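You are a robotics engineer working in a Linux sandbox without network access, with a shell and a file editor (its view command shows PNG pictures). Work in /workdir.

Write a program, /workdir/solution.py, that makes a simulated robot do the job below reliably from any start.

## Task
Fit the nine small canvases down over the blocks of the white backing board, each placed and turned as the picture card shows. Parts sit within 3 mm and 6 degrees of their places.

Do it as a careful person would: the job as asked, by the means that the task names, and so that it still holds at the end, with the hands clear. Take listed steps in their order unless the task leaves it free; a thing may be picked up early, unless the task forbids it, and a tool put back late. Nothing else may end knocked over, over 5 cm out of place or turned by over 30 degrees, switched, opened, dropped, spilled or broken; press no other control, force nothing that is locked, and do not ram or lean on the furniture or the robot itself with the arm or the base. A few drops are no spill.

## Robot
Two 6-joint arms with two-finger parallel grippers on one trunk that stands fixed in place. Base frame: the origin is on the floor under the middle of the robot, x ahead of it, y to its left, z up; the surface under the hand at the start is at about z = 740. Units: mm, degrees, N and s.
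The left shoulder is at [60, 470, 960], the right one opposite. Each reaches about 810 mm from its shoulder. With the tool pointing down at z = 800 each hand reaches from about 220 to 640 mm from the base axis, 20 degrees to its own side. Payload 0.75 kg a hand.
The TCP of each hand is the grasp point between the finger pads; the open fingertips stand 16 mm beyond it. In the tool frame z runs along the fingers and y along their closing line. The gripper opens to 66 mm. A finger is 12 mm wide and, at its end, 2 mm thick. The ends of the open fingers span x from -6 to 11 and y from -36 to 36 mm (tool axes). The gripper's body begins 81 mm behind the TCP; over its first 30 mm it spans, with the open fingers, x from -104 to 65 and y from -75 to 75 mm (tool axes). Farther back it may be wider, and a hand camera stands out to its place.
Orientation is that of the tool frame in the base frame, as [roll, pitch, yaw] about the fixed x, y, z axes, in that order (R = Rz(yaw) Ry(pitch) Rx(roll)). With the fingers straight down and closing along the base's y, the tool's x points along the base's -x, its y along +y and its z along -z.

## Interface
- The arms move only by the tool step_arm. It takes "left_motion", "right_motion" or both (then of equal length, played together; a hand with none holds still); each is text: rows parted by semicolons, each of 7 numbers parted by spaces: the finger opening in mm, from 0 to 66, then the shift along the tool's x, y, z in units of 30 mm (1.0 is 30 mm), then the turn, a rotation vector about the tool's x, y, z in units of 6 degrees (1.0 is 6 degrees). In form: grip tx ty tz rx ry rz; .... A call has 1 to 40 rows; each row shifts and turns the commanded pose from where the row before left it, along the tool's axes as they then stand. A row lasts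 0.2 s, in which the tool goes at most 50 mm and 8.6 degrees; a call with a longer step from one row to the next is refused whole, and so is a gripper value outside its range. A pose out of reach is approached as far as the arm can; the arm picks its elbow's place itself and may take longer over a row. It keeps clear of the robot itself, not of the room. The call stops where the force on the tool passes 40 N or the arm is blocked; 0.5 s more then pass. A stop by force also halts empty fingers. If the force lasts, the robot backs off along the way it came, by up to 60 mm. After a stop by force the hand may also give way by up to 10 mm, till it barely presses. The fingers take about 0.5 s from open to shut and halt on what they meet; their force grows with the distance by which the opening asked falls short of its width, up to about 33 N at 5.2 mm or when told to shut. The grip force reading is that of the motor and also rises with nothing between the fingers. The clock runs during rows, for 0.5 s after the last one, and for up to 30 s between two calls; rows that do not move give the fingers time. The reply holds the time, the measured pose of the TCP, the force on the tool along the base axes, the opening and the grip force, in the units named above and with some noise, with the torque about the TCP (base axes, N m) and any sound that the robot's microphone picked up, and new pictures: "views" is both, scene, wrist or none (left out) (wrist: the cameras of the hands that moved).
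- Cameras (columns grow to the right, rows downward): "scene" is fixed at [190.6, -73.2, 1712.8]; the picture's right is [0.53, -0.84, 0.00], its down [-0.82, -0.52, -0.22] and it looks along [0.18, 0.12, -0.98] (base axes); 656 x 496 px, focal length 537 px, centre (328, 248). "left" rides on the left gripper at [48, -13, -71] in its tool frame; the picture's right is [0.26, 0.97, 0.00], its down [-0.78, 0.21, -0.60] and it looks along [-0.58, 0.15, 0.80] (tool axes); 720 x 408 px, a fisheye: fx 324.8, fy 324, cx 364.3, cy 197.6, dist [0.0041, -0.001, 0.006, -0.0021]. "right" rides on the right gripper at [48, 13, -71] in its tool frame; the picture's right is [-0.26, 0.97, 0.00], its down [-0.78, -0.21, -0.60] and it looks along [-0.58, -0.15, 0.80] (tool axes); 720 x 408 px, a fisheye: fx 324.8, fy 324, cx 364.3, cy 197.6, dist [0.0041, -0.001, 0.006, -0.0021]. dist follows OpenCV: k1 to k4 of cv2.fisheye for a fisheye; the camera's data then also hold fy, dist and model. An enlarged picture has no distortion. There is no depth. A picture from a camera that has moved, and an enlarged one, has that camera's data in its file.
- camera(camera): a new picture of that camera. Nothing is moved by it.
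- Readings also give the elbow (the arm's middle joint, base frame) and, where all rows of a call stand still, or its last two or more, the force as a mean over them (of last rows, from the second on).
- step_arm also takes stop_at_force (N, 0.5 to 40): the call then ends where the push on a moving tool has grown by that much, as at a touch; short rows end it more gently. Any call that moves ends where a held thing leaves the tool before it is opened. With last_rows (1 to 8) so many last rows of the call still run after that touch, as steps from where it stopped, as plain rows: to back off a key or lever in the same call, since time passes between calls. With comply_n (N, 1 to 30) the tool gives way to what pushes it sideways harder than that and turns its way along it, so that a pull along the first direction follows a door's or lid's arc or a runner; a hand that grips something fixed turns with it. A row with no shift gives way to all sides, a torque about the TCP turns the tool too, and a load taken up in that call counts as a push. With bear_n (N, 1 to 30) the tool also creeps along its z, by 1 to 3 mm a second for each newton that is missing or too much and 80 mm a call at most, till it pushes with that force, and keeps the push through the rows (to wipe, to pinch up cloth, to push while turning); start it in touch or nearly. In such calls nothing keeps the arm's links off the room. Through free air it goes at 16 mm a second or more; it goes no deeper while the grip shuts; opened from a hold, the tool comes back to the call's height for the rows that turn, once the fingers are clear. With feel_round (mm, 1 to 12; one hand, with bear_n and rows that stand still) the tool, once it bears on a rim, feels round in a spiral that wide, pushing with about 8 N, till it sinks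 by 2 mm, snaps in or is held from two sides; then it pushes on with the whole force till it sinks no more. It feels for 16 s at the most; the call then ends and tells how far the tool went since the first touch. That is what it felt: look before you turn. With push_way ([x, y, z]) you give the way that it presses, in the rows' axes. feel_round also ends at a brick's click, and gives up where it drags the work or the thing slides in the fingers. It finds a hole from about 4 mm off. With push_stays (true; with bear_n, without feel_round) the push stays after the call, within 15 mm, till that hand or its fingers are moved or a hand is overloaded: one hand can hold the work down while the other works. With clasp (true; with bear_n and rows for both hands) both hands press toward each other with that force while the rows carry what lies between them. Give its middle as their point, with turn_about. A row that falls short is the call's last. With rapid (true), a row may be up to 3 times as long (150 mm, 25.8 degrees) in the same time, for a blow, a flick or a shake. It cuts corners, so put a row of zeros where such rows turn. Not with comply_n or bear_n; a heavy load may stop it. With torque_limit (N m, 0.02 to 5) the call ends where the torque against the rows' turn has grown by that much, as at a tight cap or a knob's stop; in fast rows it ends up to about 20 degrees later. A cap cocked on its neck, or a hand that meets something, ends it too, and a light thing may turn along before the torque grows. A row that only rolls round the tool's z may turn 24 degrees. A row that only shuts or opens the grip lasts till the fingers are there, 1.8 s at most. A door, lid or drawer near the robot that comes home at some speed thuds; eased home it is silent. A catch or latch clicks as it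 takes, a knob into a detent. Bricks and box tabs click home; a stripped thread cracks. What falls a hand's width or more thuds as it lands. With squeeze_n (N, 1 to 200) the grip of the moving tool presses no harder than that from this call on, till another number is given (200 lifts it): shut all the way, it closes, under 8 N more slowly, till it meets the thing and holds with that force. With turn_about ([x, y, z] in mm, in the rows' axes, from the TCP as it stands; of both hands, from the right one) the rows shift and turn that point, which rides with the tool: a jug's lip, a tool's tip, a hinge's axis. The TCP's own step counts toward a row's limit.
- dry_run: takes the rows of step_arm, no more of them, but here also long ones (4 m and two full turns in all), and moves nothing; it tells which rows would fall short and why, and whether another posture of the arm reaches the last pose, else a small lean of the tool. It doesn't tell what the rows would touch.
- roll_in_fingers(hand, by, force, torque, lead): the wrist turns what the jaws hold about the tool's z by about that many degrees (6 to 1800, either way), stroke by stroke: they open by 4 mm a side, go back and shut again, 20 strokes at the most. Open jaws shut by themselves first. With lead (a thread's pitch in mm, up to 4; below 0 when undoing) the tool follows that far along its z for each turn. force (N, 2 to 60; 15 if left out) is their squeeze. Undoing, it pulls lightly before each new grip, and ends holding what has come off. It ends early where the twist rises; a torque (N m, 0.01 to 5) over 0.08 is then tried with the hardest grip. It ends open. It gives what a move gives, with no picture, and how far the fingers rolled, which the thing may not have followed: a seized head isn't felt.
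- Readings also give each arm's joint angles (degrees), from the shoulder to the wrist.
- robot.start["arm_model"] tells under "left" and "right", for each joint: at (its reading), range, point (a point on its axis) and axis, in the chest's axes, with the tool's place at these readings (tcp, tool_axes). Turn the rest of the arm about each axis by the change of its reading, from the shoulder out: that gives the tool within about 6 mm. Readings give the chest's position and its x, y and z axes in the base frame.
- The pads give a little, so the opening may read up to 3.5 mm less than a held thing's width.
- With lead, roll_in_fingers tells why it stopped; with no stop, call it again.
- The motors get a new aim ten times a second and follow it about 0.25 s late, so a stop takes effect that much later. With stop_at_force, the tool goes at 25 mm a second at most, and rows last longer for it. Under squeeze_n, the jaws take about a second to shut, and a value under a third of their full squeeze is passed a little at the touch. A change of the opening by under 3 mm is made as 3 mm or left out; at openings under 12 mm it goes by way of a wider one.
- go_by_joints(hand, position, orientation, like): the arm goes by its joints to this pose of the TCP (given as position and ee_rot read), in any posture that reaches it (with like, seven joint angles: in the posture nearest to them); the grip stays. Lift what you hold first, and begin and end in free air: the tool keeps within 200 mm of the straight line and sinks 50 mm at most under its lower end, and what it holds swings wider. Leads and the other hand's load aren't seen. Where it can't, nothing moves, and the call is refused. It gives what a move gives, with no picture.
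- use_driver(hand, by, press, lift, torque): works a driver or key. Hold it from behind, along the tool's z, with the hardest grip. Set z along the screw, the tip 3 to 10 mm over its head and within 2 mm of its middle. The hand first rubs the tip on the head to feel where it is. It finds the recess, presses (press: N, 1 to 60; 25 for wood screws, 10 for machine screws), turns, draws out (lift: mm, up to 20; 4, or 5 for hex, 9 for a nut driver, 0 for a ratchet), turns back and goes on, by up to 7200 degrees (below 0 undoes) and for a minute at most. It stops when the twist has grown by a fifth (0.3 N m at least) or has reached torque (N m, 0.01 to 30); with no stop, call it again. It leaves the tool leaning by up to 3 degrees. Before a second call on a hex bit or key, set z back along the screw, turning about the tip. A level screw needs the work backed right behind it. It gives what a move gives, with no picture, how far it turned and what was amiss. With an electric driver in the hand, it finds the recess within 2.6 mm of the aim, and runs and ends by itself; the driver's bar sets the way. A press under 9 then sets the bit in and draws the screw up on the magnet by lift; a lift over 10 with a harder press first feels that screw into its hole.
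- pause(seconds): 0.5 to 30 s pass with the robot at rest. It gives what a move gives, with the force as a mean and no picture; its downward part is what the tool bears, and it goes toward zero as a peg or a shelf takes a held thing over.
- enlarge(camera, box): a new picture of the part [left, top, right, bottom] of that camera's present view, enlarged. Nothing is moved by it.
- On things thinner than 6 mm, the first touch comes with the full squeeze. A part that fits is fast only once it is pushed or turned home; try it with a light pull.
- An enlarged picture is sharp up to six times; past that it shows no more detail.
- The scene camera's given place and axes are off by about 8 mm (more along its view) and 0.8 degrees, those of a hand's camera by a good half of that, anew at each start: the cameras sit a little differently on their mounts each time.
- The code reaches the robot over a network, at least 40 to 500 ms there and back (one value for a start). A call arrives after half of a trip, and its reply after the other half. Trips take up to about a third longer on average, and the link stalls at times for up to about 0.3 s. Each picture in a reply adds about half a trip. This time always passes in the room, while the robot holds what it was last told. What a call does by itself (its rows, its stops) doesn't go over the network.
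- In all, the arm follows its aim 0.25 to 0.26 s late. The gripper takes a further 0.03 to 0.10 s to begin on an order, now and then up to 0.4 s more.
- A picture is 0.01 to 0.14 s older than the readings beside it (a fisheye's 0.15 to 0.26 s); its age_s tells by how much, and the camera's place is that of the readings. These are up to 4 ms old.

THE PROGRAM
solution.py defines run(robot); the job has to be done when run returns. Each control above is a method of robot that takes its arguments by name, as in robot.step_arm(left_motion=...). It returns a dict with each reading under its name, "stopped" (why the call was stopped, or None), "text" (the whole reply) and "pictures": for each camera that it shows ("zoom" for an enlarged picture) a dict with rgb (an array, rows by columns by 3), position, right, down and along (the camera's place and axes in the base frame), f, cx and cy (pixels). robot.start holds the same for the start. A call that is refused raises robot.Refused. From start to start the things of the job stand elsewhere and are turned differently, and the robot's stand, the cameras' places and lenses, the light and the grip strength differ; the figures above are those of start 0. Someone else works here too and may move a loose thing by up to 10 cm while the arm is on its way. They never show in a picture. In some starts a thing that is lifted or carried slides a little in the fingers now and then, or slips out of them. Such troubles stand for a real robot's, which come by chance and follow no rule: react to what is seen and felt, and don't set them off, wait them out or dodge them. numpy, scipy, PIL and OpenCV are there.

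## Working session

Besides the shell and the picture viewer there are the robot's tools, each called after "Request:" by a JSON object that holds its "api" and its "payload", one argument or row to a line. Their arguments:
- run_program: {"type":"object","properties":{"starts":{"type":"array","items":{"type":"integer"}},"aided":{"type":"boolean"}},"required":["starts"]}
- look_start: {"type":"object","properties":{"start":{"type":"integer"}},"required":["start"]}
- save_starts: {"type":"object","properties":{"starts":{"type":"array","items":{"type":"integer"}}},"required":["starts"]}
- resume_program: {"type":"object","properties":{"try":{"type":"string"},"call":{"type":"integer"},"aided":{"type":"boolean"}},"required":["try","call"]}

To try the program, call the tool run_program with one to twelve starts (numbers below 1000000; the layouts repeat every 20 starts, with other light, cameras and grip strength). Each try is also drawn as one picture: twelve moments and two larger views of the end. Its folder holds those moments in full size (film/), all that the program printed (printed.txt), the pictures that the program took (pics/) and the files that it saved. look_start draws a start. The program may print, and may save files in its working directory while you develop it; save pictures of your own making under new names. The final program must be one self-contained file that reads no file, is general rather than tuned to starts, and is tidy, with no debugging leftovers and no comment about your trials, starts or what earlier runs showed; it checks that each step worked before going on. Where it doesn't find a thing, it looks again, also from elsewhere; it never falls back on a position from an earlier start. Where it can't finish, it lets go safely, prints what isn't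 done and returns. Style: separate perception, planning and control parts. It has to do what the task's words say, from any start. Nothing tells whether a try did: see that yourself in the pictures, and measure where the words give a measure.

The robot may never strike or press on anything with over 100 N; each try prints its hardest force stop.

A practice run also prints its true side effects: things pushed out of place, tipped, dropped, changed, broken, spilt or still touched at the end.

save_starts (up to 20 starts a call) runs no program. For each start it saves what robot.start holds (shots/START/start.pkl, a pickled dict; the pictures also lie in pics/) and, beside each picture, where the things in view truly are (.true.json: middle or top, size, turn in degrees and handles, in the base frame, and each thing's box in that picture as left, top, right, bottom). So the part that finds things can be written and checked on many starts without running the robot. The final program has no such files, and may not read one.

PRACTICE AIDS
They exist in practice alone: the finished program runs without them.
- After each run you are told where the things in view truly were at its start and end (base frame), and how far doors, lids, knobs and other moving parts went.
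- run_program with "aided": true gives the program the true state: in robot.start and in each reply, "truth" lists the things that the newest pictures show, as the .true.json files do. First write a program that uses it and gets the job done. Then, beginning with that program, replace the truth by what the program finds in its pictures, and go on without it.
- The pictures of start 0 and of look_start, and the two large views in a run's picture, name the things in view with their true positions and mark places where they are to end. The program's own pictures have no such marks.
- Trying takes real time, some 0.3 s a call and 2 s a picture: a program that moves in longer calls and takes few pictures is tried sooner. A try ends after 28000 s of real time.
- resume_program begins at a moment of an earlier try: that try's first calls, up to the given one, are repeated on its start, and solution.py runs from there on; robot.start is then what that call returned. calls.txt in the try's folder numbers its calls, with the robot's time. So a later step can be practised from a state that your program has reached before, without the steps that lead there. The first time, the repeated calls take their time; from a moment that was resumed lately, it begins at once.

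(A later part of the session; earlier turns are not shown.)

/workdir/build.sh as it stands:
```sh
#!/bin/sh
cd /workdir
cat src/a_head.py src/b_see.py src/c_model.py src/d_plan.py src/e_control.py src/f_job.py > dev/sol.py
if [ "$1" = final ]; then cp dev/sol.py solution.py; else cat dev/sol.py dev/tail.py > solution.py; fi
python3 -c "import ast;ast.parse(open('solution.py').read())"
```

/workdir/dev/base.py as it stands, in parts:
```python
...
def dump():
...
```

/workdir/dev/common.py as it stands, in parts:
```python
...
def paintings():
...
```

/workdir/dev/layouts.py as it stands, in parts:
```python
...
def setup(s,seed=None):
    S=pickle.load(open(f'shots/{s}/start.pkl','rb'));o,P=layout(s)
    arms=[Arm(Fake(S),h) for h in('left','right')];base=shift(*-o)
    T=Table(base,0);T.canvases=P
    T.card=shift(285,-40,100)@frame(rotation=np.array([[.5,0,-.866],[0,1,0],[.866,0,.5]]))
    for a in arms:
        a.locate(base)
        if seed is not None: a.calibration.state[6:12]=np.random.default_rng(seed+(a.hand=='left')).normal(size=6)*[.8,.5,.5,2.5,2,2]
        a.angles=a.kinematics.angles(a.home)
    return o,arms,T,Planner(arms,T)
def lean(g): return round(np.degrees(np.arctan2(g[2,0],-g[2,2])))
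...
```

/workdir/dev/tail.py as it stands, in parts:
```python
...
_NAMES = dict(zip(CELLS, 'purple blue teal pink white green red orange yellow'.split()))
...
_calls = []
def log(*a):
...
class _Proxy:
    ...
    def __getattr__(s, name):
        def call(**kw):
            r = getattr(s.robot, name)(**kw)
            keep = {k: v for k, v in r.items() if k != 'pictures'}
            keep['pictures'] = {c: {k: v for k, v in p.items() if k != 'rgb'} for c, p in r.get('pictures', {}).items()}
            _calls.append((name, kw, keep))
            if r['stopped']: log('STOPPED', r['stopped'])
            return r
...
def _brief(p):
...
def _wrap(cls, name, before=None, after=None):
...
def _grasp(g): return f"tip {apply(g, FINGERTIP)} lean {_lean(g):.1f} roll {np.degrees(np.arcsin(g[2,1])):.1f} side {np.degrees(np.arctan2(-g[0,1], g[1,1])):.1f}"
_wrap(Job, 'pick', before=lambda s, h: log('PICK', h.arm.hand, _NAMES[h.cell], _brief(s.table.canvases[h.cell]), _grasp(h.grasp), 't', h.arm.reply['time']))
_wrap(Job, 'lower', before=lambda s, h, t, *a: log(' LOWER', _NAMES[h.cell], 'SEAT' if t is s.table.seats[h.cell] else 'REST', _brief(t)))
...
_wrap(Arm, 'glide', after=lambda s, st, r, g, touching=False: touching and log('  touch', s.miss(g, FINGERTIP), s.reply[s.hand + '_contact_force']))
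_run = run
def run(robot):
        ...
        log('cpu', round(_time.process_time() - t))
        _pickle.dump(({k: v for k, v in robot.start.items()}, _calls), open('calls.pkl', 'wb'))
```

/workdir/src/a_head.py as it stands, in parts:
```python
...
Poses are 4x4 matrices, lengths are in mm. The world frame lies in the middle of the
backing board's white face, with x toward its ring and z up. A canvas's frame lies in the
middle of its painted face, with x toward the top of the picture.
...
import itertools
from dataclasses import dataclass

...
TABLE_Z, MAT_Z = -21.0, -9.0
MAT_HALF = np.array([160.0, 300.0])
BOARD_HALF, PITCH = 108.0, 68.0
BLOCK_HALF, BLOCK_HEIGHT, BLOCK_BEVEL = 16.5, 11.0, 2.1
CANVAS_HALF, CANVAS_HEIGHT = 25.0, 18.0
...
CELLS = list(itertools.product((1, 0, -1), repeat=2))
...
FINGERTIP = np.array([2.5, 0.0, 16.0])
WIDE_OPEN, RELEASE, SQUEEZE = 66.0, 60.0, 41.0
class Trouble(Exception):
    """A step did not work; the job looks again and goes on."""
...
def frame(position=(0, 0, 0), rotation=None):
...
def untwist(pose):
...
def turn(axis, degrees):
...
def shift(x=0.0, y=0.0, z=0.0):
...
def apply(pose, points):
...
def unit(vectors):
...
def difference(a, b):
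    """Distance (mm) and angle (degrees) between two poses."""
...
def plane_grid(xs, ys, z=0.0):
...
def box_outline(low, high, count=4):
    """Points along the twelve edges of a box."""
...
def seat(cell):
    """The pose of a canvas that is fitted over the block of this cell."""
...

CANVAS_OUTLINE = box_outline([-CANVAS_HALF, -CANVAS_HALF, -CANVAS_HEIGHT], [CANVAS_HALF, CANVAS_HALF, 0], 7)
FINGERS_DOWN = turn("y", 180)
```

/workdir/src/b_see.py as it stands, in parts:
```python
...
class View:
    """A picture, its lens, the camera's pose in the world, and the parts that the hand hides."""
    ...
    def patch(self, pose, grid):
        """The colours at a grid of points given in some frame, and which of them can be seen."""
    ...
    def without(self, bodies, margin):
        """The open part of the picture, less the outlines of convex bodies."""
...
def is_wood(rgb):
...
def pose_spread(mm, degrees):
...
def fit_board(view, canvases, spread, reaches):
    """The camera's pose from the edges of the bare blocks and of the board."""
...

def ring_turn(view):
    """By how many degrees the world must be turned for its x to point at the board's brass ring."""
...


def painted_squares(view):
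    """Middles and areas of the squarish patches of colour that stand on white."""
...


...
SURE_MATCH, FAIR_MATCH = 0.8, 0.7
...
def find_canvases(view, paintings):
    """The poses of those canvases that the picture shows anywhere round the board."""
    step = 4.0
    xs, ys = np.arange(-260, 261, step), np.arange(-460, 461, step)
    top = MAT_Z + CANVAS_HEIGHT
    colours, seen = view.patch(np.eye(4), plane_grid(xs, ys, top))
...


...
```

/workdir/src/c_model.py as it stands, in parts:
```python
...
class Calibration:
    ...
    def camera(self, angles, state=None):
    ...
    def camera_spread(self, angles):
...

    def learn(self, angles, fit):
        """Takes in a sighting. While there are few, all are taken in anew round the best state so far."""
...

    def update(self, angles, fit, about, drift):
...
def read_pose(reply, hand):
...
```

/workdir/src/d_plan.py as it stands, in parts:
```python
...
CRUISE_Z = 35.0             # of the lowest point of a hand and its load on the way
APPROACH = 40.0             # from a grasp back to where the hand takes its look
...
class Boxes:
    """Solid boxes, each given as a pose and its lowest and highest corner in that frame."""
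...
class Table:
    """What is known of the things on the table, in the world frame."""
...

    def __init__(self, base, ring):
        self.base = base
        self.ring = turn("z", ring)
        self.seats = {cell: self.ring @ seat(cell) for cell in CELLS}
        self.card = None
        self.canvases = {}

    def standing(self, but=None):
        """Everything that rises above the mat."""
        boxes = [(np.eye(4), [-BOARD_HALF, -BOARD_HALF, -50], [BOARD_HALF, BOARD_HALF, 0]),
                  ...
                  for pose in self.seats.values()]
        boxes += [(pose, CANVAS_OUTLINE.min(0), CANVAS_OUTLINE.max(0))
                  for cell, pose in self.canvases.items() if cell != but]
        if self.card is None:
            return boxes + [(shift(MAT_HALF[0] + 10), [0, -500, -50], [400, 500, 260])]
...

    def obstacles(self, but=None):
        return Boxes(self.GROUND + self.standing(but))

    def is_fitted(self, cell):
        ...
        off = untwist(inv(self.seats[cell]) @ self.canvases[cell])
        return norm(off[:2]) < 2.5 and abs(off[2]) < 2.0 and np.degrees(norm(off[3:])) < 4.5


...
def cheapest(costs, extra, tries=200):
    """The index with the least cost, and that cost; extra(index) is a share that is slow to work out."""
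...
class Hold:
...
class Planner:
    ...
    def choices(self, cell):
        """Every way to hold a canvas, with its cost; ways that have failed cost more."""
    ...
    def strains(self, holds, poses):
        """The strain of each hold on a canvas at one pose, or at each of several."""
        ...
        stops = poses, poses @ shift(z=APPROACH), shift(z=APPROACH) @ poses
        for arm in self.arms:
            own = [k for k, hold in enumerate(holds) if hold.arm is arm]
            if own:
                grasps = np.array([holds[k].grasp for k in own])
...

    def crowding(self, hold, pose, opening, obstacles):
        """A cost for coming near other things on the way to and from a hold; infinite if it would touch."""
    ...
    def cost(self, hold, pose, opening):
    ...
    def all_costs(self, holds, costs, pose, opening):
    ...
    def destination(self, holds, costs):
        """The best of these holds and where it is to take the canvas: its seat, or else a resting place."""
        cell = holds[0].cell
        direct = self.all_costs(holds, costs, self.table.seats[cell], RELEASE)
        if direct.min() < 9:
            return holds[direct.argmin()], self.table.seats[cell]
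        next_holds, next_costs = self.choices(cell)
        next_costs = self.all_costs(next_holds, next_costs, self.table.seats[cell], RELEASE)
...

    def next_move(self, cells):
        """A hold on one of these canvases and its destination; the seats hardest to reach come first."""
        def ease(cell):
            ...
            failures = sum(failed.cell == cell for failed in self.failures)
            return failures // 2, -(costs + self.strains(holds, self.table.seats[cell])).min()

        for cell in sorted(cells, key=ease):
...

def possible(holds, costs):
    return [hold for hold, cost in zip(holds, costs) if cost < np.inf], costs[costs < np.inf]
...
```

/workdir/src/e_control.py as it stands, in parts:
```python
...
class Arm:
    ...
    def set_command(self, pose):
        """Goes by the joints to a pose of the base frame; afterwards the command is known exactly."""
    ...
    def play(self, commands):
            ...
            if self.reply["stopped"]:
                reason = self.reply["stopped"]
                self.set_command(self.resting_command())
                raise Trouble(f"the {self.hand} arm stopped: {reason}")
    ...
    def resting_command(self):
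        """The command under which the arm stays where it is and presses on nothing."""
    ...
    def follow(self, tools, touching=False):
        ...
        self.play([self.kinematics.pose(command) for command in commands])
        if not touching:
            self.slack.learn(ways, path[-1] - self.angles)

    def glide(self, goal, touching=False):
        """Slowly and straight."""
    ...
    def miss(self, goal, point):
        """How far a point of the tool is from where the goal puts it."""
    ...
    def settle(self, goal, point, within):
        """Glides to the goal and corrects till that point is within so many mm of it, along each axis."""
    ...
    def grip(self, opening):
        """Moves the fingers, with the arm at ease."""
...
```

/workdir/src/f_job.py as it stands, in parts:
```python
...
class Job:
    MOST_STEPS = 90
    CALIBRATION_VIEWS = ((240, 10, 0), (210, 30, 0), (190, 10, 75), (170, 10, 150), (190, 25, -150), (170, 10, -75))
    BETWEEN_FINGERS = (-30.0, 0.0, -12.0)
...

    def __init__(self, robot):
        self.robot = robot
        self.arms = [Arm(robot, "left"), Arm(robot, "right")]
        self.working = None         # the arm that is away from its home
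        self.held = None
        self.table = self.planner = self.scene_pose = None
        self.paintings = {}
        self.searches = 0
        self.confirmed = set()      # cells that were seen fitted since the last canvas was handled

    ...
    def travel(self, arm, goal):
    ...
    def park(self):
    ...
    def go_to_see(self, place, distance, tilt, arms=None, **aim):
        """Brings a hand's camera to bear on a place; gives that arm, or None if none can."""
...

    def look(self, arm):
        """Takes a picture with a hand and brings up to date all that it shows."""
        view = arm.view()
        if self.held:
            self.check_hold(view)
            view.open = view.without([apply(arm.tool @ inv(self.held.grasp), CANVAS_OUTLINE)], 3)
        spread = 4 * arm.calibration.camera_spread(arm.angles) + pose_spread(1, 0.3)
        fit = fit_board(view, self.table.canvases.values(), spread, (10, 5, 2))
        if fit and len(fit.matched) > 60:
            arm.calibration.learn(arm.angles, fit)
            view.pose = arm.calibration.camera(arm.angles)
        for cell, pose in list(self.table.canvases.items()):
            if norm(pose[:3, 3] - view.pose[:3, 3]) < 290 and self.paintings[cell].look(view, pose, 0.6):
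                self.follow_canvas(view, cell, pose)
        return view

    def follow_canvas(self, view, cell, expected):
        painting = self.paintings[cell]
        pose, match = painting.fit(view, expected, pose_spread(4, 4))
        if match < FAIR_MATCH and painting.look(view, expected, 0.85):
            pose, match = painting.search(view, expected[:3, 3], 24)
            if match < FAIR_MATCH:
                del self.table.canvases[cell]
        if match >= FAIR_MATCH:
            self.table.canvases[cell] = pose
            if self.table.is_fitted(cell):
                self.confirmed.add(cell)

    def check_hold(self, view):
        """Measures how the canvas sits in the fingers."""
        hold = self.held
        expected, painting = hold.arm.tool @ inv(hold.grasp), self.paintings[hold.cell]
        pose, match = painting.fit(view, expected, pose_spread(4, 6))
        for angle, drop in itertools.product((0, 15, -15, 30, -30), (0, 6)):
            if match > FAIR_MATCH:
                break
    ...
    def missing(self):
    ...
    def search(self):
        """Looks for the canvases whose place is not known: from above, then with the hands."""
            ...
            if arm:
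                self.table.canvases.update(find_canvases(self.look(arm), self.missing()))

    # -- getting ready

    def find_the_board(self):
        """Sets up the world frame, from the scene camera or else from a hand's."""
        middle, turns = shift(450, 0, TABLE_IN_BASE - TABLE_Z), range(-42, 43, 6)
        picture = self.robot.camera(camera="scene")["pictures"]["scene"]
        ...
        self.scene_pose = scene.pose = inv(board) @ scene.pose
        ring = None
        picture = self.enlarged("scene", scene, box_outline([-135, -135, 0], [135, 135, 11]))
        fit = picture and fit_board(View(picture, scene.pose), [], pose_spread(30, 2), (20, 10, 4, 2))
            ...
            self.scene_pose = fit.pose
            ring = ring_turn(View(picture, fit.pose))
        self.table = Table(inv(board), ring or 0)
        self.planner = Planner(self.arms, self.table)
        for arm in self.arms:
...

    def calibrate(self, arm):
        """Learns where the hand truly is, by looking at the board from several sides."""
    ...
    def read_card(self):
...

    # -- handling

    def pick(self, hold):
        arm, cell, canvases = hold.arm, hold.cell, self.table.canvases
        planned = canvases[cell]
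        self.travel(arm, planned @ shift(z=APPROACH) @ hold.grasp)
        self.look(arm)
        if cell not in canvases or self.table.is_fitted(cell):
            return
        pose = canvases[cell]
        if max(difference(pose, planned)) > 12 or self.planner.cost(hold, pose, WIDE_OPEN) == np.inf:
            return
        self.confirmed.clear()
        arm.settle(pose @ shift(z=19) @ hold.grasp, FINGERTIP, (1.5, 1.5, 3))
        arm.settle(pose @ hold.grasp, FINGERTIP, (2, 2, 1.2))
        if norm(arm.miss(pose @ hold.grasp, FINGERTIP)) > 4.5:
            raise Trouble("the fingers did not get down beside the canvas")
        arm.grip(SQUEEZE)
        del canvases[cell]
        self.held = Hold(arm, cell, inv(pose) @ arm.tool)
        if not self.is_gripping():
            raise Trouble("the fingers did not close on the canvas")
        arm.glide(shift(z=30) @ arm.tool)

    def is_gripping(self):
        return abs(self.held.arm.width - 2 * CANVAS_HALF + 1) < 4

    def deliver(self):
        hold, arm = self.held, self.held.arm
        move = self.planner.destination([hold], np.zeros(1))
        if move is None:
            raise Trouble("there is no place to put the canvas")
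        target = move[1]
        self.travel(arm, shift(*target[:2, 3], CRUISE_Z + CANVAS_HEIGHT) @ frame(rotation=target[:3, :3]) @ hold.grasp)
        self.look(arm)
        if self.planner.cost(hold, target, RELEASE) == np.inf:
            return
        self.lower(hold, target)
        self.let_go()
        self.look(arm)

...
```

View /workdir/dev/o.png

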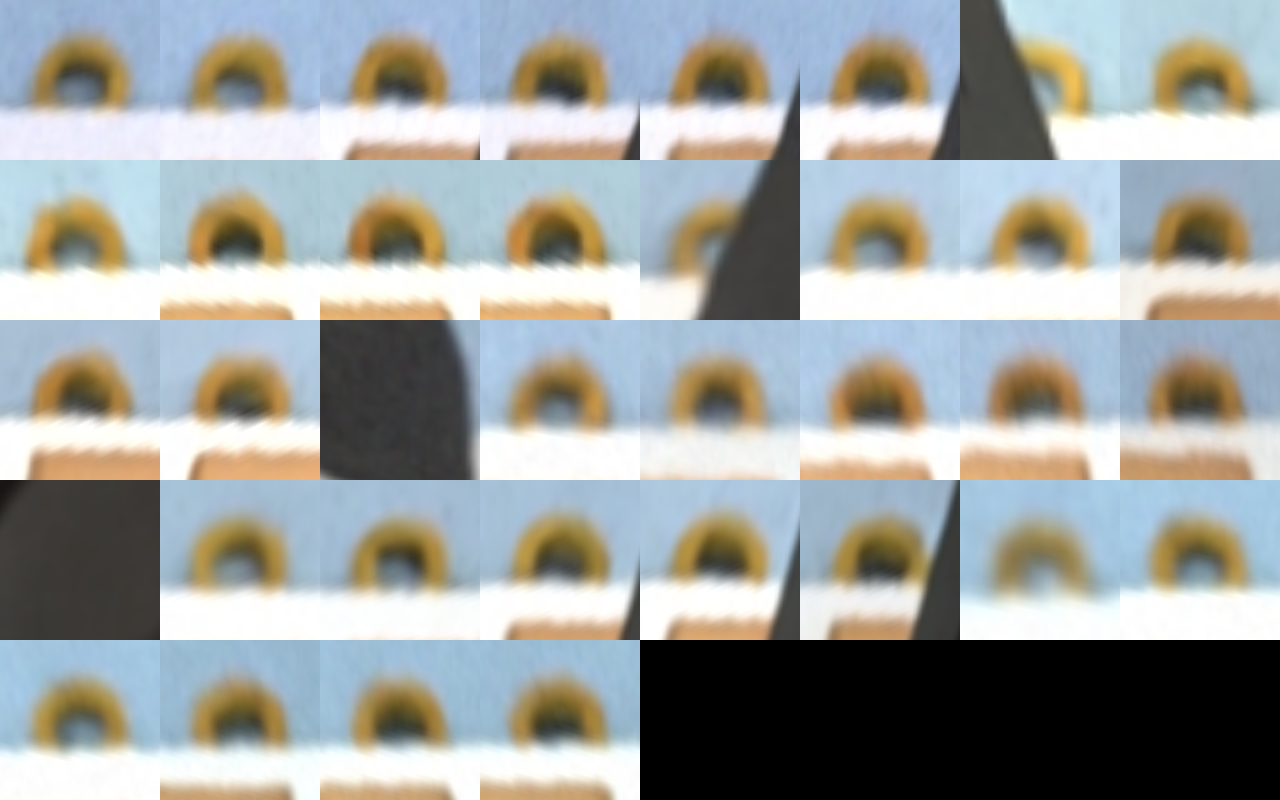

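```bash
cd /workdir && cp -r src src_v1 && python3 - <<'E'
import re
def sub(path, old, new):
    s=open(path).read(); assert s.count(old)==1,(path,old,s.count(old)); open(path,'w').write(s.replace(old,new))
s=open('src/b_see.py').read()
a=s.index('def ring_turn'); b=s.index('def painted_squares')
s=s[:a]+'''def ring_evidence(view):
    """For each side of the board, by quarter turns from the world's x: how much it seems to bear the brass ring."""
    grid = plane_grid(np.arange(RING_AT - 3, RING_AT + 20), np.arange(-18.0, 19), -4.0)
    radius = norm(grid[..., :2] - [RING_AT, 0], axis=-1)
    evidence = []
    for side in range(4):
        colours, seen = view.patch(turn("z", 90 * side), grid)
        brass = seen & is_wood(colours)
        evidence.append(brass[abs(radius - 9) < 1.6].mean() - brass[abs(radius - 16.5) < 2].mean())
    return np.array(evidence)


'''+s[b:]
open('src/b_see.py','w').write(s)
sub('src/a_head.py','BOARD_HALF, PITCH = 108.0, 68.0','BOARD_HALF, PITCH, RING_AT = 108.0, 68.0, 118.0')
sub('src/a_head.py',"""backing board's white face, with x toward its ring and z up.""","""backing board's white face, with x away from the robot and z up.""")

# model
sub('src/c_model.py','''    def learn(self, angles, fit):''','''    def allow_for_nudge(self):
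        """Whatever touches the board may shift it a little between its corner stops."""
        self.covariance = self.covariance + np.diag((3 * self.DRIFT) ** 2)

    def learn(self, angles, fit):''')

# planning
sub('src/d_plan.py','''    def __init__(self, base, ring):
        self.base = base
        self.ring = turn("z", ring)
        self.seats = {cell: self.ring @ seat(cell) for cell in CELLS}
        self.card = None
        self.canvases = {}
''','''    def __init__(self, base):
        self.base = base
        self.card = None
        self.canvases = {}
        self.set_ring(0)

    def set_ring(self, side):
        """The ring marks the top of the picture."""
        self.ring = turn("z", 90 * side)
        self.seats = {cell: self.ring @ seat(cell) for cell in CELLS}
''')
sub('src/d_plan.py','''        boxes += [(pose, CANVAS_OUTLINE.min(0), CANVAS_OUTLINE.max(0))
                  for cell, pose in self.canvases.items() if cell != but]
''','''        boxes += [(pose, *CANVAS_BOX) for cell, pose in self.canvases.items() if cell != but]
''')
sub('src/d_plan.py','''        return norm(off[:2]) < 2.5 and abs(off[2]) < 2.0 and np.degrees(norm(off[3:])) < 4.5
''','''        return norm(off[:2]) < 2.5 and abs(off[2] - 0.5) < 2.2 and np.degrees(norm(off[3:])) < 4.5

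    def is_free(self, cell):
        """Whether no other canvas lies on this cell's seat."""
        others = [(pose, *CANVAS_BOX) for other, pose in self.canvases.items() if other != cell]
        column = np.vstack([apply(shift(z=z) @ self.seats[cell], CANVAS_OUTLINE) for z in (0, CANVAS_HEIGHT)])
        return not others or Boxes(others).distance(column) > 2

    def is_in_the_way(self, cell):
        """Whether a loose canvas lies on the board or on another canvas."""
        return self.canvases[cell][2, 3] > MAT_Z + CANVAS_HEIGHT + 6
''')
sub('src/a_head.py','''CANVAS_OUTLINE = box_outline([-CANVAS_HALF, -CANVAS_HALF, -CANVAS_HEIGHT], [CANVAS_HALF, CANVAS_HALF, 0], 7)''',
'''CANVAS_BOX = [-CANVAS_HALF, -CANVAS_HALF, -CANVAS_HEIGHT], [CANVAS_HALF, CANVAS_HALF, 0]
CANVAS_OUTLINE = box_outline(*CANVAS_BOX, 7)
CANVAS_MOUTH = np.array([0, 0, -CANVAS_HEIGHT])''')
sub('src/d_plan.py','''        direct = self.all_costs(holds, costs, self.table.seats[cell], RELEASE)
        if direct.min() < 9:''','''        direct = self.all_costs(holds, costs, self.table.seats[cell], RELEASE)
        if not self.table.is_free(cell):
            direct[:] = np.inf
        if direct.min() < 9:''')
sub('src/d_plan.py','''        """A hold on one of these canvases and its destination; the seats hardest to reach come first."""''',
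'''        """A hold on one of these canvases and its destination.

        Those that lie in the way come first, then those whose seats are hardest to reach.
        """''')
sub('src/d_plan.py','''            return failures // 2, -(costs + self.strains(holds, self.table.seats[cell])).min()
''','''            return (failures // 3, not self.table.is_in_the_way(cell), not self.table.is_free(cell),
                    -(costs + self.strains(holds, self.table.seats[cell])).min())
''')

# control
sub('src/e_control.py','''                reason = self.reply["stopped"]
                self.set_command(self.resting_command())''','''                reason, self.command = self.reply["stopped"], read_pose(self.reply, self.hand)
                self.set_command(self.resting_command())''')
sub('src/e_control.py','''        if not touching:
            self.slack.learn(ways, path[-1] - self.angles)
''','''        if touching:
            return
        if difference(self.tool, tools[-1])[0] > 15:
            self.set_command(self.command)
        else:
            self.slack.learn(ways, path[-1] - self.angles)
''')

s=open('src/f_job.py').read()
a=s.index('    # -- handling')
s=s[:a]+'''    # -- handling

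    def pick(self, hold):
        arm, cell, canvases = hold.arm, hold.cell, self.table.canvases
        planned = canvases[cell]
        self.travel(arm, planned @ shift(z=APPROACH) @ hold.grasp)
        if cell not in self.look(arm):
            canvases.pop(cell, None)
            raise Trouble("the canvas is not where it was seen")
        if self.table.is_fitted(cell):
            return
        pose = canvases[cell]
        if max(difference(pose, planned)) > 12 or self.planner.cost(hold, pose, WIDE_OPEN) == np.inf:
            raise Trouble("the canvas lies differently than planned for")
        self.confirmed.clear()
        arm.settle(pose @ shift(z=19) @ hold.grasp, FINGERTIP, (1.5, 1.5, 3))
        arm.settle(pose @ hold.grasp, FINGERTIP, (2, 2, 1.2))
        if norm(arm.miss(pose @ hold.grasp, FINGERTIP)) > 4.5:
            raise Trouble("the fingers did not get down beside the canvas")
        arm.grip(SQUEEZE)
        del canvases[cell]
        self.held, self.taken_at = Hold(arm, cell, inv(pose) @ arm.tool), arm.tool
        if not self.is_gripping():
            raise Trouble("the fingers did not close on the canvas")
        arm.glide(shift(z=30) @ arm.tool)

    def is_gripping(self):
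        return abs(self.held.arm.width - 2 * CANVAS_HALF + 1) < 4

    def deliver(self):
        """Takes the held canvas to its seat, or to a resting place if it has to be taken anew."""
        hold, arm = self.held, self.held.arm
        move = self.planner.destination([hold], np.zeros(1))
        if move is None or self.setbacks >= 4:
            return self.put_back()
        target = move[1]
        is_seat = target is self.table.seats[hold.cell]
        self.travel(arm, shift(*target[:2, 3], CRUISE_Z + CANVAS_HEIGHT) @ frame(rotation=target[:3, :3]) @ hold.grasp)
        if not self.is_gripping():
            raise Trouble("the canvas has slipped out of the fingers")
        self.look(arm)
        if self.planner.cost(hold, target, RELEASE) == np.inf or (is_seat and not self.table.is_free(hold.cell)):
            raise Trouble("there is no room to put the canvas down as planned")
        if is_seat:
            self.ease_over_block(hold, target)
        self.set_down(hold, target)
        self.let_go()
        self.look(arm)

    def ease_over_block(self, hold, target):
        """Lowers the canvas with a light touch; while it catches on the block's bevel, it is nudged sideways."""
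        arm, goal, mouth = hold.arm, target @ hold.grasp, apply(inv(hold.grasp), CANVAS_MOUTH)
        aim = 0.4 * unit((arm.shoulder - target[:3, 3]) * [1, 1, 0])      # a touch pushes the hand outward
        arm.settle(shift(*aim[:2], BLOCK_HEIGHT + 4) @ goal, mouth, (0.8, 0.8, 2))
        for nudge, aside in self.NUDGES:
            if nudge:
                aim = apply(turn("z", aside), -nudge * unit(arm.miss(goal, mouth) * [1, 1, 0]))
            arm.glide(shift(*aim[:2], BLOCK_HEIGHT - 6) @ goal, touching=True)
            if arm.miss(goal, mouth)[2] < BLOCK_HEIGHT - 3:
                return
        arm.glide(shift(z=20) @ arm.tool)
        raise Trouble("the canvas did not go over its block")

    def set_down(self, hold, target):
        arm, goal, mouth = hold.arm, target @ hold.grasp, apply(inv(hold.grasp), CANVAS_MOUTH)
        for beyond in (2.5, 6, 10):
            arm.glide(shift(z=-beyond) @ goal, touching=True)
            if arm.miss(goal, mouth)[2] < 1.8:
                return
        arm.glide(shift(z=30) @ arm.tool)
        raise Trouble("the canvas did not go all the way down")

    def put_back(self):
        """Returns the held canvas to where it was taken."""
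        arm = self.held.arm
        if self.setbacks < 6:
            self.travel(arm, shift(z=30) @ self.taken_at)
            arm.glide(self.taken_at, touching=True)
        self.let_go()
        self.look(arm)

    def let_go(self):
        hold, arm = self.held, self.held.arm
        if self.is_gripping():
            self.table.canvases[hold.cell] = arm.tool @ inv(hold.grasp)
        self.held = None
        for each in self.arms:
            each.calibration.allow_for_nudge()
        arm.grip(RELEASE)
        arm.glide(shift(z=APPROACH) @ arm.tool)
        arm.grip(WIDE_OPEN)

    # -- the whole

    def step(self):
        """Does the next thing that is needed; False once there is none."""
        if self.table is None:
            self.find_the_board()
        elif not self.paintings:
            self.get_ready()
        elif self.held and self.is_gripping():
            self.deliver()
        elif self.held:
            self.let_go()
            self.look(self.working)
        elif self.working and self.working.opening != WIDE_OPEN:
            self.working.grip(WIDE_OPEN)
        else:
            return self.next_canvas()
        return True

    def next_canvas(self):
        """With empty hands: searches, picks up or checks a canvas; False if none needs it."""
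        self.attempt = None
        loose = [cell for cell in self.table.canvases if not self.table.is_fitted(cell)]
        unchecked = [cell for cell in self.table.canvases if cell not in loose and cell not in self.confirmed]
        if any(self.vain_searches[cell] < (1 if loose else 3) for cell in self.missing()):
            self.search()
        elif loose and (move := self.planner.next_move(loose)):
            self.attempt = move[0]
            self.pick(move[0])
        elif unchecked:
            arm = self.go_to_see(self.table.seats[unchecked[0]][:3, 3] * [0.5, 0.5, 1], 190, 10)
            if not arm or unchecked[0] not in self.look(arm):
                self.table.canvases.pop(unchecked[0], None)
        else:
            return False
        return True

    def work(self):
        for _ in range(self.MOST_STEPS):
            try:
                if not self.step():
                    return
                self.setbacks = 0
            except self.mishaps as mishap:
                print("Setback:", mishap)
                self.setbacks += 1
                if self.attempt:
                    self.planner.failures.append(self.attempt)
                if self.setbacks > self.MOST_SETBACKS:
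                    return

    def finish(self):
        """Sets down what is held and takes the hands out of the way."""
        for _ in range(3):
            try:
                if self.held:
                    self.put_back()
                return self.park()
            except self.mishaps as mishap:
                print("Setback:", mishap)
                self.setbacks += 3


def run(robot):
    job = Job(robot)
    job.work()
    job.finish()
    undone = [cell for cell in CELLS if not (job.table and job.table.is_fitted(cell))]
    for row, column in undone:
        print(f"Not fitted: the canvas of row {2 - row}, column {2 - column} of the card.")
    if not undone:
        print("All nine canvases are fitted.")
'''
open('src/f_job.py','w').write(s)
P='src/f_job.py'
sub(P,'    MOST_STEPS = 90\n','    MOST_STEPS, MOST_SETBACKS = 120, 9\n')
sub(P,'''
    def __init__(self, robot):
        self.robot = robot
''','''    NUDGES = ((0, 0), (0.8, 0), (1.5, 0), (1.8, 70), (1.8, -70), (2.5, 0))      # mm past the middle, degrees aside

    def __init__(self, robot):
        self.robot = robot
        self.mishaps = Trouble, robot.Refused, np.linalg.LinAlgError, cv2.error
''')
sub(P,'''        self.held = None
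        self.table = self.planner = self.scene_pose = None
        self.paintings = {}
        self.searches = 0
''','''        self.attempt = self.held = self.taken_at = None
        self.table = self.planner = self.scene_pose = None
        self.ring_evidence = np.zeros(4)
        self.paintings = {}
        self.setbacks = 0           # in a row
        self.vain_searches = Counter()
''')
sub('src/a_head.py','from dataclasses','from collections import Counter\nfrom dataclasses')
s=open(P).read()
a=s.index('    def look(self, arm):'); b=s.index('    def check_hold')
s=s[:a]+'''    def look(self, arm):
        """Takes a picture with a hand and brings up to date all that it shows; gives the cells of the canvases seen."""
        view = arm.view()
        if self.held:
            self.check_hold(view)
            view.open = view.without([apply(arm.tool @ inv(self.held.grasp), CANVAS_OUTLINE)], 3)
        spread = 4 * arm.calibration.camera_spread(arm.angles) + pose_spread(1, 0.3)
        fit = fit_board(view, self.table.canvases.values(), spread, (10, 5, 2))
        if fit and len(fit.matched) > 60:
            arm.calibration.learn(arm.angles, fit)
            view.pose = arm.calibration.camera(arm.angles)
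        seen = {cell for cell in list(self.table.canvases) if self.follow_canvas(view, cell)}
        found = find_canvases(view, self.missing())
        self.table.canvases.update(found)
        self.confirmed |= {cell for cell in seen if self.table.is_fitted(cell)}
        return seen | set(found)

    def follow_canvas(self, view, cell):
        """Whether the picture shows this canvas; one that should be in full view and is not goes missing."""
        painting, expected = self.paintings[cell], self.table.canvases[cell]
        distance = norm(expected[:3, 3] - view.pose[:3, 3])
        if distance > 290 or not painting.look(view, expected, 0.6):
            return False
        pose, match = painting.fit(view, expected, pose_spread(4, 4))
        if match < FAIR_MATCH and painting.look(view, expected, 0.85):
            pose, match = painting.search(view, expected[:3, 3], 24)
            if match < FAIR_MATCH:
                del self.table.canvases[cell]
        if match < FAIR_MATCH:
            return False
        if not self.table.is_fitted(cell) or max(difference(pose, expected)) > distance / 40:
            self.table.canvases[cell] = pose
        return True

'''+s[b:]
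open(P,'w').write(s)
sub(P,'''            if arm:
                self.table.canvases.update(find_canvases(self.look(arm), self.missing()))
''','''            if arm:
                self.look(arm)
        self.vain_searches.update(list(self.missing()))
''')
sub(P,'''        middle, turns = shift(450''','''        for arm in self.arms:
            arm.set_command(arm.home)
        middle, turns = shift(450''')
sub(P,'''        ring = None
''','')
sub(P,'''            ring = ring_turn(View(picture, fit.pose))
        self.table = Table(inv(board), ring or 0)
''','''        self.table = Table(inv(board))
''')
sub(P,'''    def calibrate(self, arm):''','''    def get_ready(self):
        for arm in self.arms:
            self.calibrate(arm)
        self.table.set_ring(self.ring_evidence.argmax())
        self.read_card()

    def calibrate(self, arm):''')
sub(P,'''                arm.calibration.learn(arm.angles, fit)
        if len(sightings) < 4:''','''                arm.calibration.learn(arm.angles, fit)
                view.pose = fit.pose
                self.ring_evidence += ring_evidence(view)
        if len(sightings) < 4:''')
sub('src/b_see.py','''    """The poses of those canvases that the picture shows anywhere round the board."""
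''','''    """The poses of those canvases that the picture shows anywhere round the board."""
    if not paintings:
        return {}
''')
E
python3 - <<'E'
s=open('/workdir/dev/tail.py').read()
a=s.index("_wrap(Job, 'pick'"); b=s.index("_run = run")
s=s[:a]+'''_wrap(Job, 'pick', before=lambda s, h: log('PICK', h.arm.hand, _NAMES[h.cell], _brief(s.table.canvases[h.cell]), _grasp(h.grasp), 't', _calls[-1][2]['time']))
def _ease(s, h, t):
    global _aim
    _aim = (t @ h.grasp, apply(inv(h.grasp), CANVAS_MOUTH)); log(' EASE', _NAMES[h.cell]); return len(_calls)
_aim = None
_wrap(Job, 'ease_over_block', before=_ease)
def _down(s, h, t):
    global _aim
    _aim = (t @ h.grasp, apply(inv(h.grasp), CANVAS_MOUTH)); log(' DOWN', _NAMES[h.cell], 'SEAT' if t is s.table.seats[h.cell] else 'REST ' + _brief(t))
_wrap(Job, 'set_down', before=_down)
_wrap(Job, 'put_back', before=lambda s: log('PUTBACK'))
_wrap(Job, 'check_hold', before=lambda s, v: s.held.grasp, after=lambda s, g, r, v: log('  hold', _grasp(s.held.grasp), '| was', _grasp(g), 'w', s.held.arm.width,
      'match %.2f' % s.paintings[s.held.cell].match(v, s.held.arm.tool @ inv(s.held.grasp))))
_wrap(Job, 'search', before=lambda s: log('SEARCH', [_NAMES[c] for c in s.missing()]),
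      after=lambda s, st, r: log(' found', {_NAMES[c][:3]: p[:3, 3].round().astype(int).tolist() for c, p in s.table.canvases.items()}))
def _followed(s, e, r, v, c):
    p = s.table.canvases.get(c)
    if p is None: log('  LOST', _NAMES[c], _brief(e))
    elif c in getattr(s, '_fresh', ()) or max(difference(p, e)) > 4:
        log('  saw', _NAMES[c], 'unmatched' if not r else _brief(inv(s.table.seats[c]) @ p if norm(p[:2,3]-s.table.seats[c][:2,3]) < 25 else p), 'moved %.1f %.1f' % difference(p, e), 'match %.2f' % s.paintings[c].match(v, p))
        s._fresh = [x for x in getattr(s, '_fresh', ()) if x != c]
_wrap(Job, 'follow_canvas', before=lambda s, v, c: s.table.canvases[c], after=_followed)
_wrap(Job, 'look', before=lambda s, a: set(s.table.canvases), after=lambda s, k, r, a: [log('  FOUND', _NAMES[c], _brief(p)) for c, p in s.table.canvases.items() if c not in k])
_wrap(Job, 'let_go', before=lambda s, *a: setattr(s, '_fresh', [s.held.cell]))
_step = Job.step
def _logged_step(s):
    try: return _step(s)
    except Trouble as t: log('TROUBLE', t); raise
    except Exception: log('TROUBLE', _tb.format_exc()); raise
Job.step = _logged_step
_wrap(Job, 'read_card', after=lambda s, st, r: log('CARD', s.table.card[:3, 3], s.table.card[:3, 2] * 100, 'ring', s.ring_evidence))
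_wrap(Job, 'find_the_board', after=lambda s, st, r: log('BOARD', _brief(inv(s.table.base))))
_wrap(Job, 'calibrate', after=lambda s, st, r, a: log('CAL', a.hand, a.calibration.state[6:12], a.calibration.state[14:17], np.sqrt(np.diag(a.calibration.covariance))[14:17]))
def _surprise(s, q, f):
    e = inv(s.camera(q)) @ f.pose
    log('  board', len(f.matched), 'surprise', s.camera(q)[:3, :3] @ (apply(e, [0, -20, 110]) - [0, -20, 110]))
_wrap(Calibration, 'learn', before=_surprise)
_wrap(Arm, 'settle', before=lambda s, *a: len(_calls), after=lambda s, n, r, g, p, w: log('  settle', len(_calls) - n, s.miss(g, p), 'rot %.1f' % difference(s.tool, g)[1]))
def _touched(s, st, r, g, touching=False):
    if touching and _aim: log('  touch aim', apply(g, _aim[1]) - apply(*_aim), 'at', s.miss(*_aim), 'rot', np.degrees(untwist(s.tool @ inv(_aim[0]))[3:]), s.reply[s.hand + '_contact_force'])
_wrap(Arm, 'glide', after=_touched)
'''+s[b:]
s=s.replace("{k: v for k, v in p.items() if k != 'rgb'} for c, p","{**p, 'rgb': cv2.imencode('.png', np.asarray(p['rgb']))[1]} for c, p")
s=s.replace("_pickle.dump(({k: v for k, v in robot.start.items()}, _calls), open('calls.pkl', 'wb'))","if not hasattr(robot, 'is_replay'): _pickle.dump(({k: v for k, v in robot.start.items()}, _calls), open('calls.pkl', 'wb'))")
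open('/workdir/dev/tail.py','w').write(s)
E
cat > dev/replay.py <<'E'
"""python3 dev/replay.py RUN [upto]: feeds a run's replies to the present program; log in /tmp/log.txt"""
import sys,glob,pickle,os,runpy,cv2,numpy as np
class End(BaseException): pass
class Replay:
    is_replay=True
    class Refused(Exception): pass
    def __init__(s,run,upto=10**9):
        s.start,s.calls=pickle.load(open(glob.glob(f'/workdir/runs/{run}*/calls.pkl')[0],'rb'));s.k=0;s.upto=min(upto,len(s.calls))
    def __getattr__(s,name):
        def call(**kw):
            if s.k>=s.upto: raise End()
            n,_,r=s.calls[s.k]
            if n!=name: print('diverged at',s.k,n,name); raise End()
            s.k+=1
            return {**r,'pictures':{c:{**p,'rgb':cv2.imdecode(p['rgb'],1)} for c,p in r['pictures'].items()}}
        return call
def job_at(run,upto,source=None):
    """(module globals, job, replay) after so many calls"""
    g={'__name__':'x'};import types;m=types.ModuleType('x');sys.modules['x']=m
    exec(compile(open(source or '/workdir/solution.py').read(),'solution','exec'),m.__dict__)
    m._out=open('/tmp/log.txt','w');R=Replay(run,upto);job=m.Job(m._Proxy(R))
    try: job.work();job.finish()
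    except End: pass
    return m,job,R
if __name__=='__main__': job_at(sys.argv[1],int(sys.argv[2]) if sys.argv[2:] else 10**9)
E
sed -i 's/T=Table(base,0)/T=Table(base)/' dev/layouts.py
./build.sh && cat > dev/t18.py <<'E'
from layouts import *
for s in (6,11,12,19,0,1):
    o,arms,T,Pl=setup(s,s*7)
    T.canvases=dict(T.seats);out=[]
    for c in CELLS:
        h,k=Pl.choices(c);k=Pl.all_costs(h,k,T.seats[c],RELEASE)
        out.append(f"{k.min():.1f}/{(k<np.inf).sum()}")
    print(s,o,out)
E
python3 dev/t18.py; python3 dev/layouts.py 6 1
```

```text
6 [500.   0. 761.] ['1.2/28', 'inf/0', '1.2/28', '0.1/91', '1.2/65', '0.1/91', '0.0/163', '0.1/172', '0.0/164']
11 [500.   0. 761.] ['1.2/28', 'inf/0', '1.2/28', '0.1/91', '1.2/65', '0.1/88', '0.0/164', '0.1/172', '0.0/163']
12 [500.   0. 761.] ['1.2/27', 'inf/0', '1.2/28', '0.1/91', '1.2/63', '0.1/91', '0.0/166', '0.1/172', '0.0/162']
19 [500.   0. 761.] ['1.2/28', 'inf/0', '1.2/28', '0.1/89', '1.2/65', '0.1/91', '0.0/165', '0.1/172', '0.0/164']
0 [400.  50. 761.] ['0.0/149', '0.0/112', '0.1/104', '0.0/177', '0.0/200', '0.0/210', '0.0/180', '0.0/238', '0.0/262']
1 [400.  50. 761.] ['0.0/149', '0.0/112', '0.1/104', '0.0/176', '0.0/200', '0.0/211', '0.0/180', '0.0/240', '0.0/262']
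6 [500.   0.] 3 ++++++ ++++++ blu:l0→(-35,220) blu:l43 pur:r0→(-146,30) pur:l24 tea:l16→(-146,30) tea:r24 whi:l24 pin:r38 gre:l38 ora:r8 red:r24 yel:l32→(-140,-150) yel:r0
1 [400.  50.] 2 ++++++ ++++++ tea:l16 pur:r0→(-146,-30) pur:l0 blu:l8 pin:l-16 whi:l0 gre:l8 red:r16 ora:r0 yel:l16
```

```bash
cd /workdir && cat > dev/t18.py <<'E'
from layouts import *
o,arms,T,Pl=setup(6,42)
c=(1,0)
for others in ([],[(0,0)],[(1,1)],[(1,-1)],[(0,1)],[(0,-1)],[(1,1),(1,-1)],[x for x in CELLS if x not in(c,(0,0))]):
    T.canvases={k:T.seats[k] for k in others}
    h,k=Pl.choices(c);k=Pl.all_costs(h,k,T.seats[c],RELEASE)
    print(others,[(h[i].arm.hand,lean(h[i].grasp),apply(h[i].grasp,FINGERTIP).round().tolist(),round(k[i],1)) for i in np.argsort(k)[:4] if k[i]<np.inf])
E
python3 dev/t18.py
```

```text
[] [('left', 43, [-15.0, 0.0, -9.0], np.float64(5.3)), ('left', 47, [-15.0, 0.0, -8.0], np.float64(5.7)), ('right', 43, [-15.0, 0.0, -9.0], np.float64(5.8)), ('right', 47, [-15.0, 0.0, -8.0], np.float64(6.1))]
[(0, 0)] [('left', 43, [-15.0, 0.0, -9.0], np.float64(5.3)), ('left', 47, [-15.0, 0.0, -8.0], np.float64(5.7)), ('right', 43, [-15.0, 0.0, -9.0], np.float64(5.8)), ('right', 47, [-15.0, 0.0, -8.0], np.float64(6.1))]
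[(1, 1)] [('left', 43, [-15.0, 0.0, -9.0], np.float64(5.3)), ('left', 47, [-15.0, 0.0, -8.0], np.float64(5.7)), ('right', 43, [-15.0, 0.0, -9.0], np.float64(5.8)), ('right', 47, [-15.0, 0.0, -8.0], np.float64(6.1))]
[(1, -1)] [('left', 43, [-15.0, 0.0, -9.0], np.float64(5.3)), ('left', 47, [-15.0, 0.0, -8.0], np.float64(5.7)), ('right', 43, [-15.0, 0.0, -9.0], np.float64(5.8)), ('right', 47, [-15.0, 0.0, -8.0], np.float64(6.1))]
[(0, 1)] []
[(0, -1)] []
[(1, 1), (1, -1)] [('left', 43, [-15.0, 0.0, -9.0], np.float64(5.3)), ('left', 47, [-15.0, 0.0, -8.0], np.float64(5.7)), ('right', 43, [-15.0, 0.0, -9.0], np.float64(5.8)), ('right', 47, [-15.0, 0.0, -8.0], np.float64(6.1))]
[(1, 1), (1, -1), (0, 1), (0, -1), (-1, 1), (-1, 0), (-1, -1)] []
```

```bash
cd /workdir && python3 - <<'E'
def sub(path, old, new):
    s=open(path).read(); assert s.count(old)==1,(path,old,s.count(old)); open(path,'w').write(s.replace(old,new))
P='src/d_plan.py'
s=open(P).read()
a=s.index('    def next_move'); b=s.index('def possible')
s=s[:a]+'''    def seat_cost(self, cell, obstacles):
        """The cost of the easiest way to reach a seat."""
        holds, costs = self.choices(cell)
        seat_pose = self.table.seats[cell]
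        return cheapest(costs + self.strains(holds, seat_pose),
                        lambda k: self.crowding(holds[k], seat_pose, RELEASE, obstacles))[1]

    def next_move(self, cells):
        """A hold on one of these canvases and its destination.

        Those that lie in the way or have seats that are hard to reach come first; those that
        have given trouble, or would leave no room to fit another, come last.
        """
        table = self.table
        unfitted = [cell for cell in CELLS if not table.is_fitted(cell)]
        hardness = {cell: self.seat_cost(cell, table.obstacles(*unfitted)) for cell in unfitted}
        tight = [cell for cell in unfitted if 2 < hardness[cell] < np.inf]

        def rank(cell):
            beside = Boxes(table.GROUND + table.standing(*unfitted) + [(table.seats[cell], *CANVAS_BOX)])
            shuts_out = any(self.seat_cost(other, beside) == np.inf for other in tight if other != cell)
            failures = sum(failed.cell == cell for failed in self.failures)
            return shuts_out, not table.is_free(cell), failures / 2 - hardness[cell] - 3 * table.is_in_the_way(cell)

        for cell in sorted(cells, key=rank):
            holds, costs = self.choices(cell)
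            move = self.destination(holds, self.all_costs(holds, costs, table.canvases[cell], WIDE_OPEN))
            if move:
                return move
        return None


'''+s[b:]
s=s.replace('def standing(self, but=None):\n        """Everything that rises above the mat."""','def standing(self, *but):\n        """Everything that rises above the mat, but for the canvases of the given cells."""')
s=s.replace('if cell != but]','if cell not in but]').replace('def obstacles(self, but=None):\n        return Boxes(self.GROUND + self.standing(but))','def obstacles(self, *but):\n        return Boxes(self.GROUND + self.standing(*but))')
open(P,'w').write(s)
E
./build.sh; python3 dev/layouts.py 6 1 11 12
```

```text
6 [500.   0.] 3 ++++++ ++++++ blu:l0→(-35,220) blu:l43 pur:r0→(-146,30) pur:l24 tea:l16→(-146,30) tea:r24 whi:l24 pin:r38 gre:l38 ora:r8 red:r24 yel:l32→(-140,-150) yel:r0
1 [400.  50.] 2 ++++++ ++++++ tea:l16 pur:r0→(-146,-30) pur:l0 blu:l8 pin:l-16 whi:l0 gre:l8 red:r16 ora:r0 yel:l16
11 [500.   0.] 3 ++++++ ++++++ blu:l0→(-35,220) blu:l43 pur:r0→(-146,30) pur:l24 tea:l0→(-146,0) tea:r24 whi:l24 pin:l38 gre:l38 ora:r8 red:r-8→(-146,-30) red:l0 yel:l24
12 [500.   0.] 3 ++++++ ++++++ blu:l43 pur:r0→(-146,30) pur:l24 tea:r24 whi:l24 pin:r0→(-146,-30) pin:l8 gre:l38 ora:r8 red:r24 yel:l24
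```

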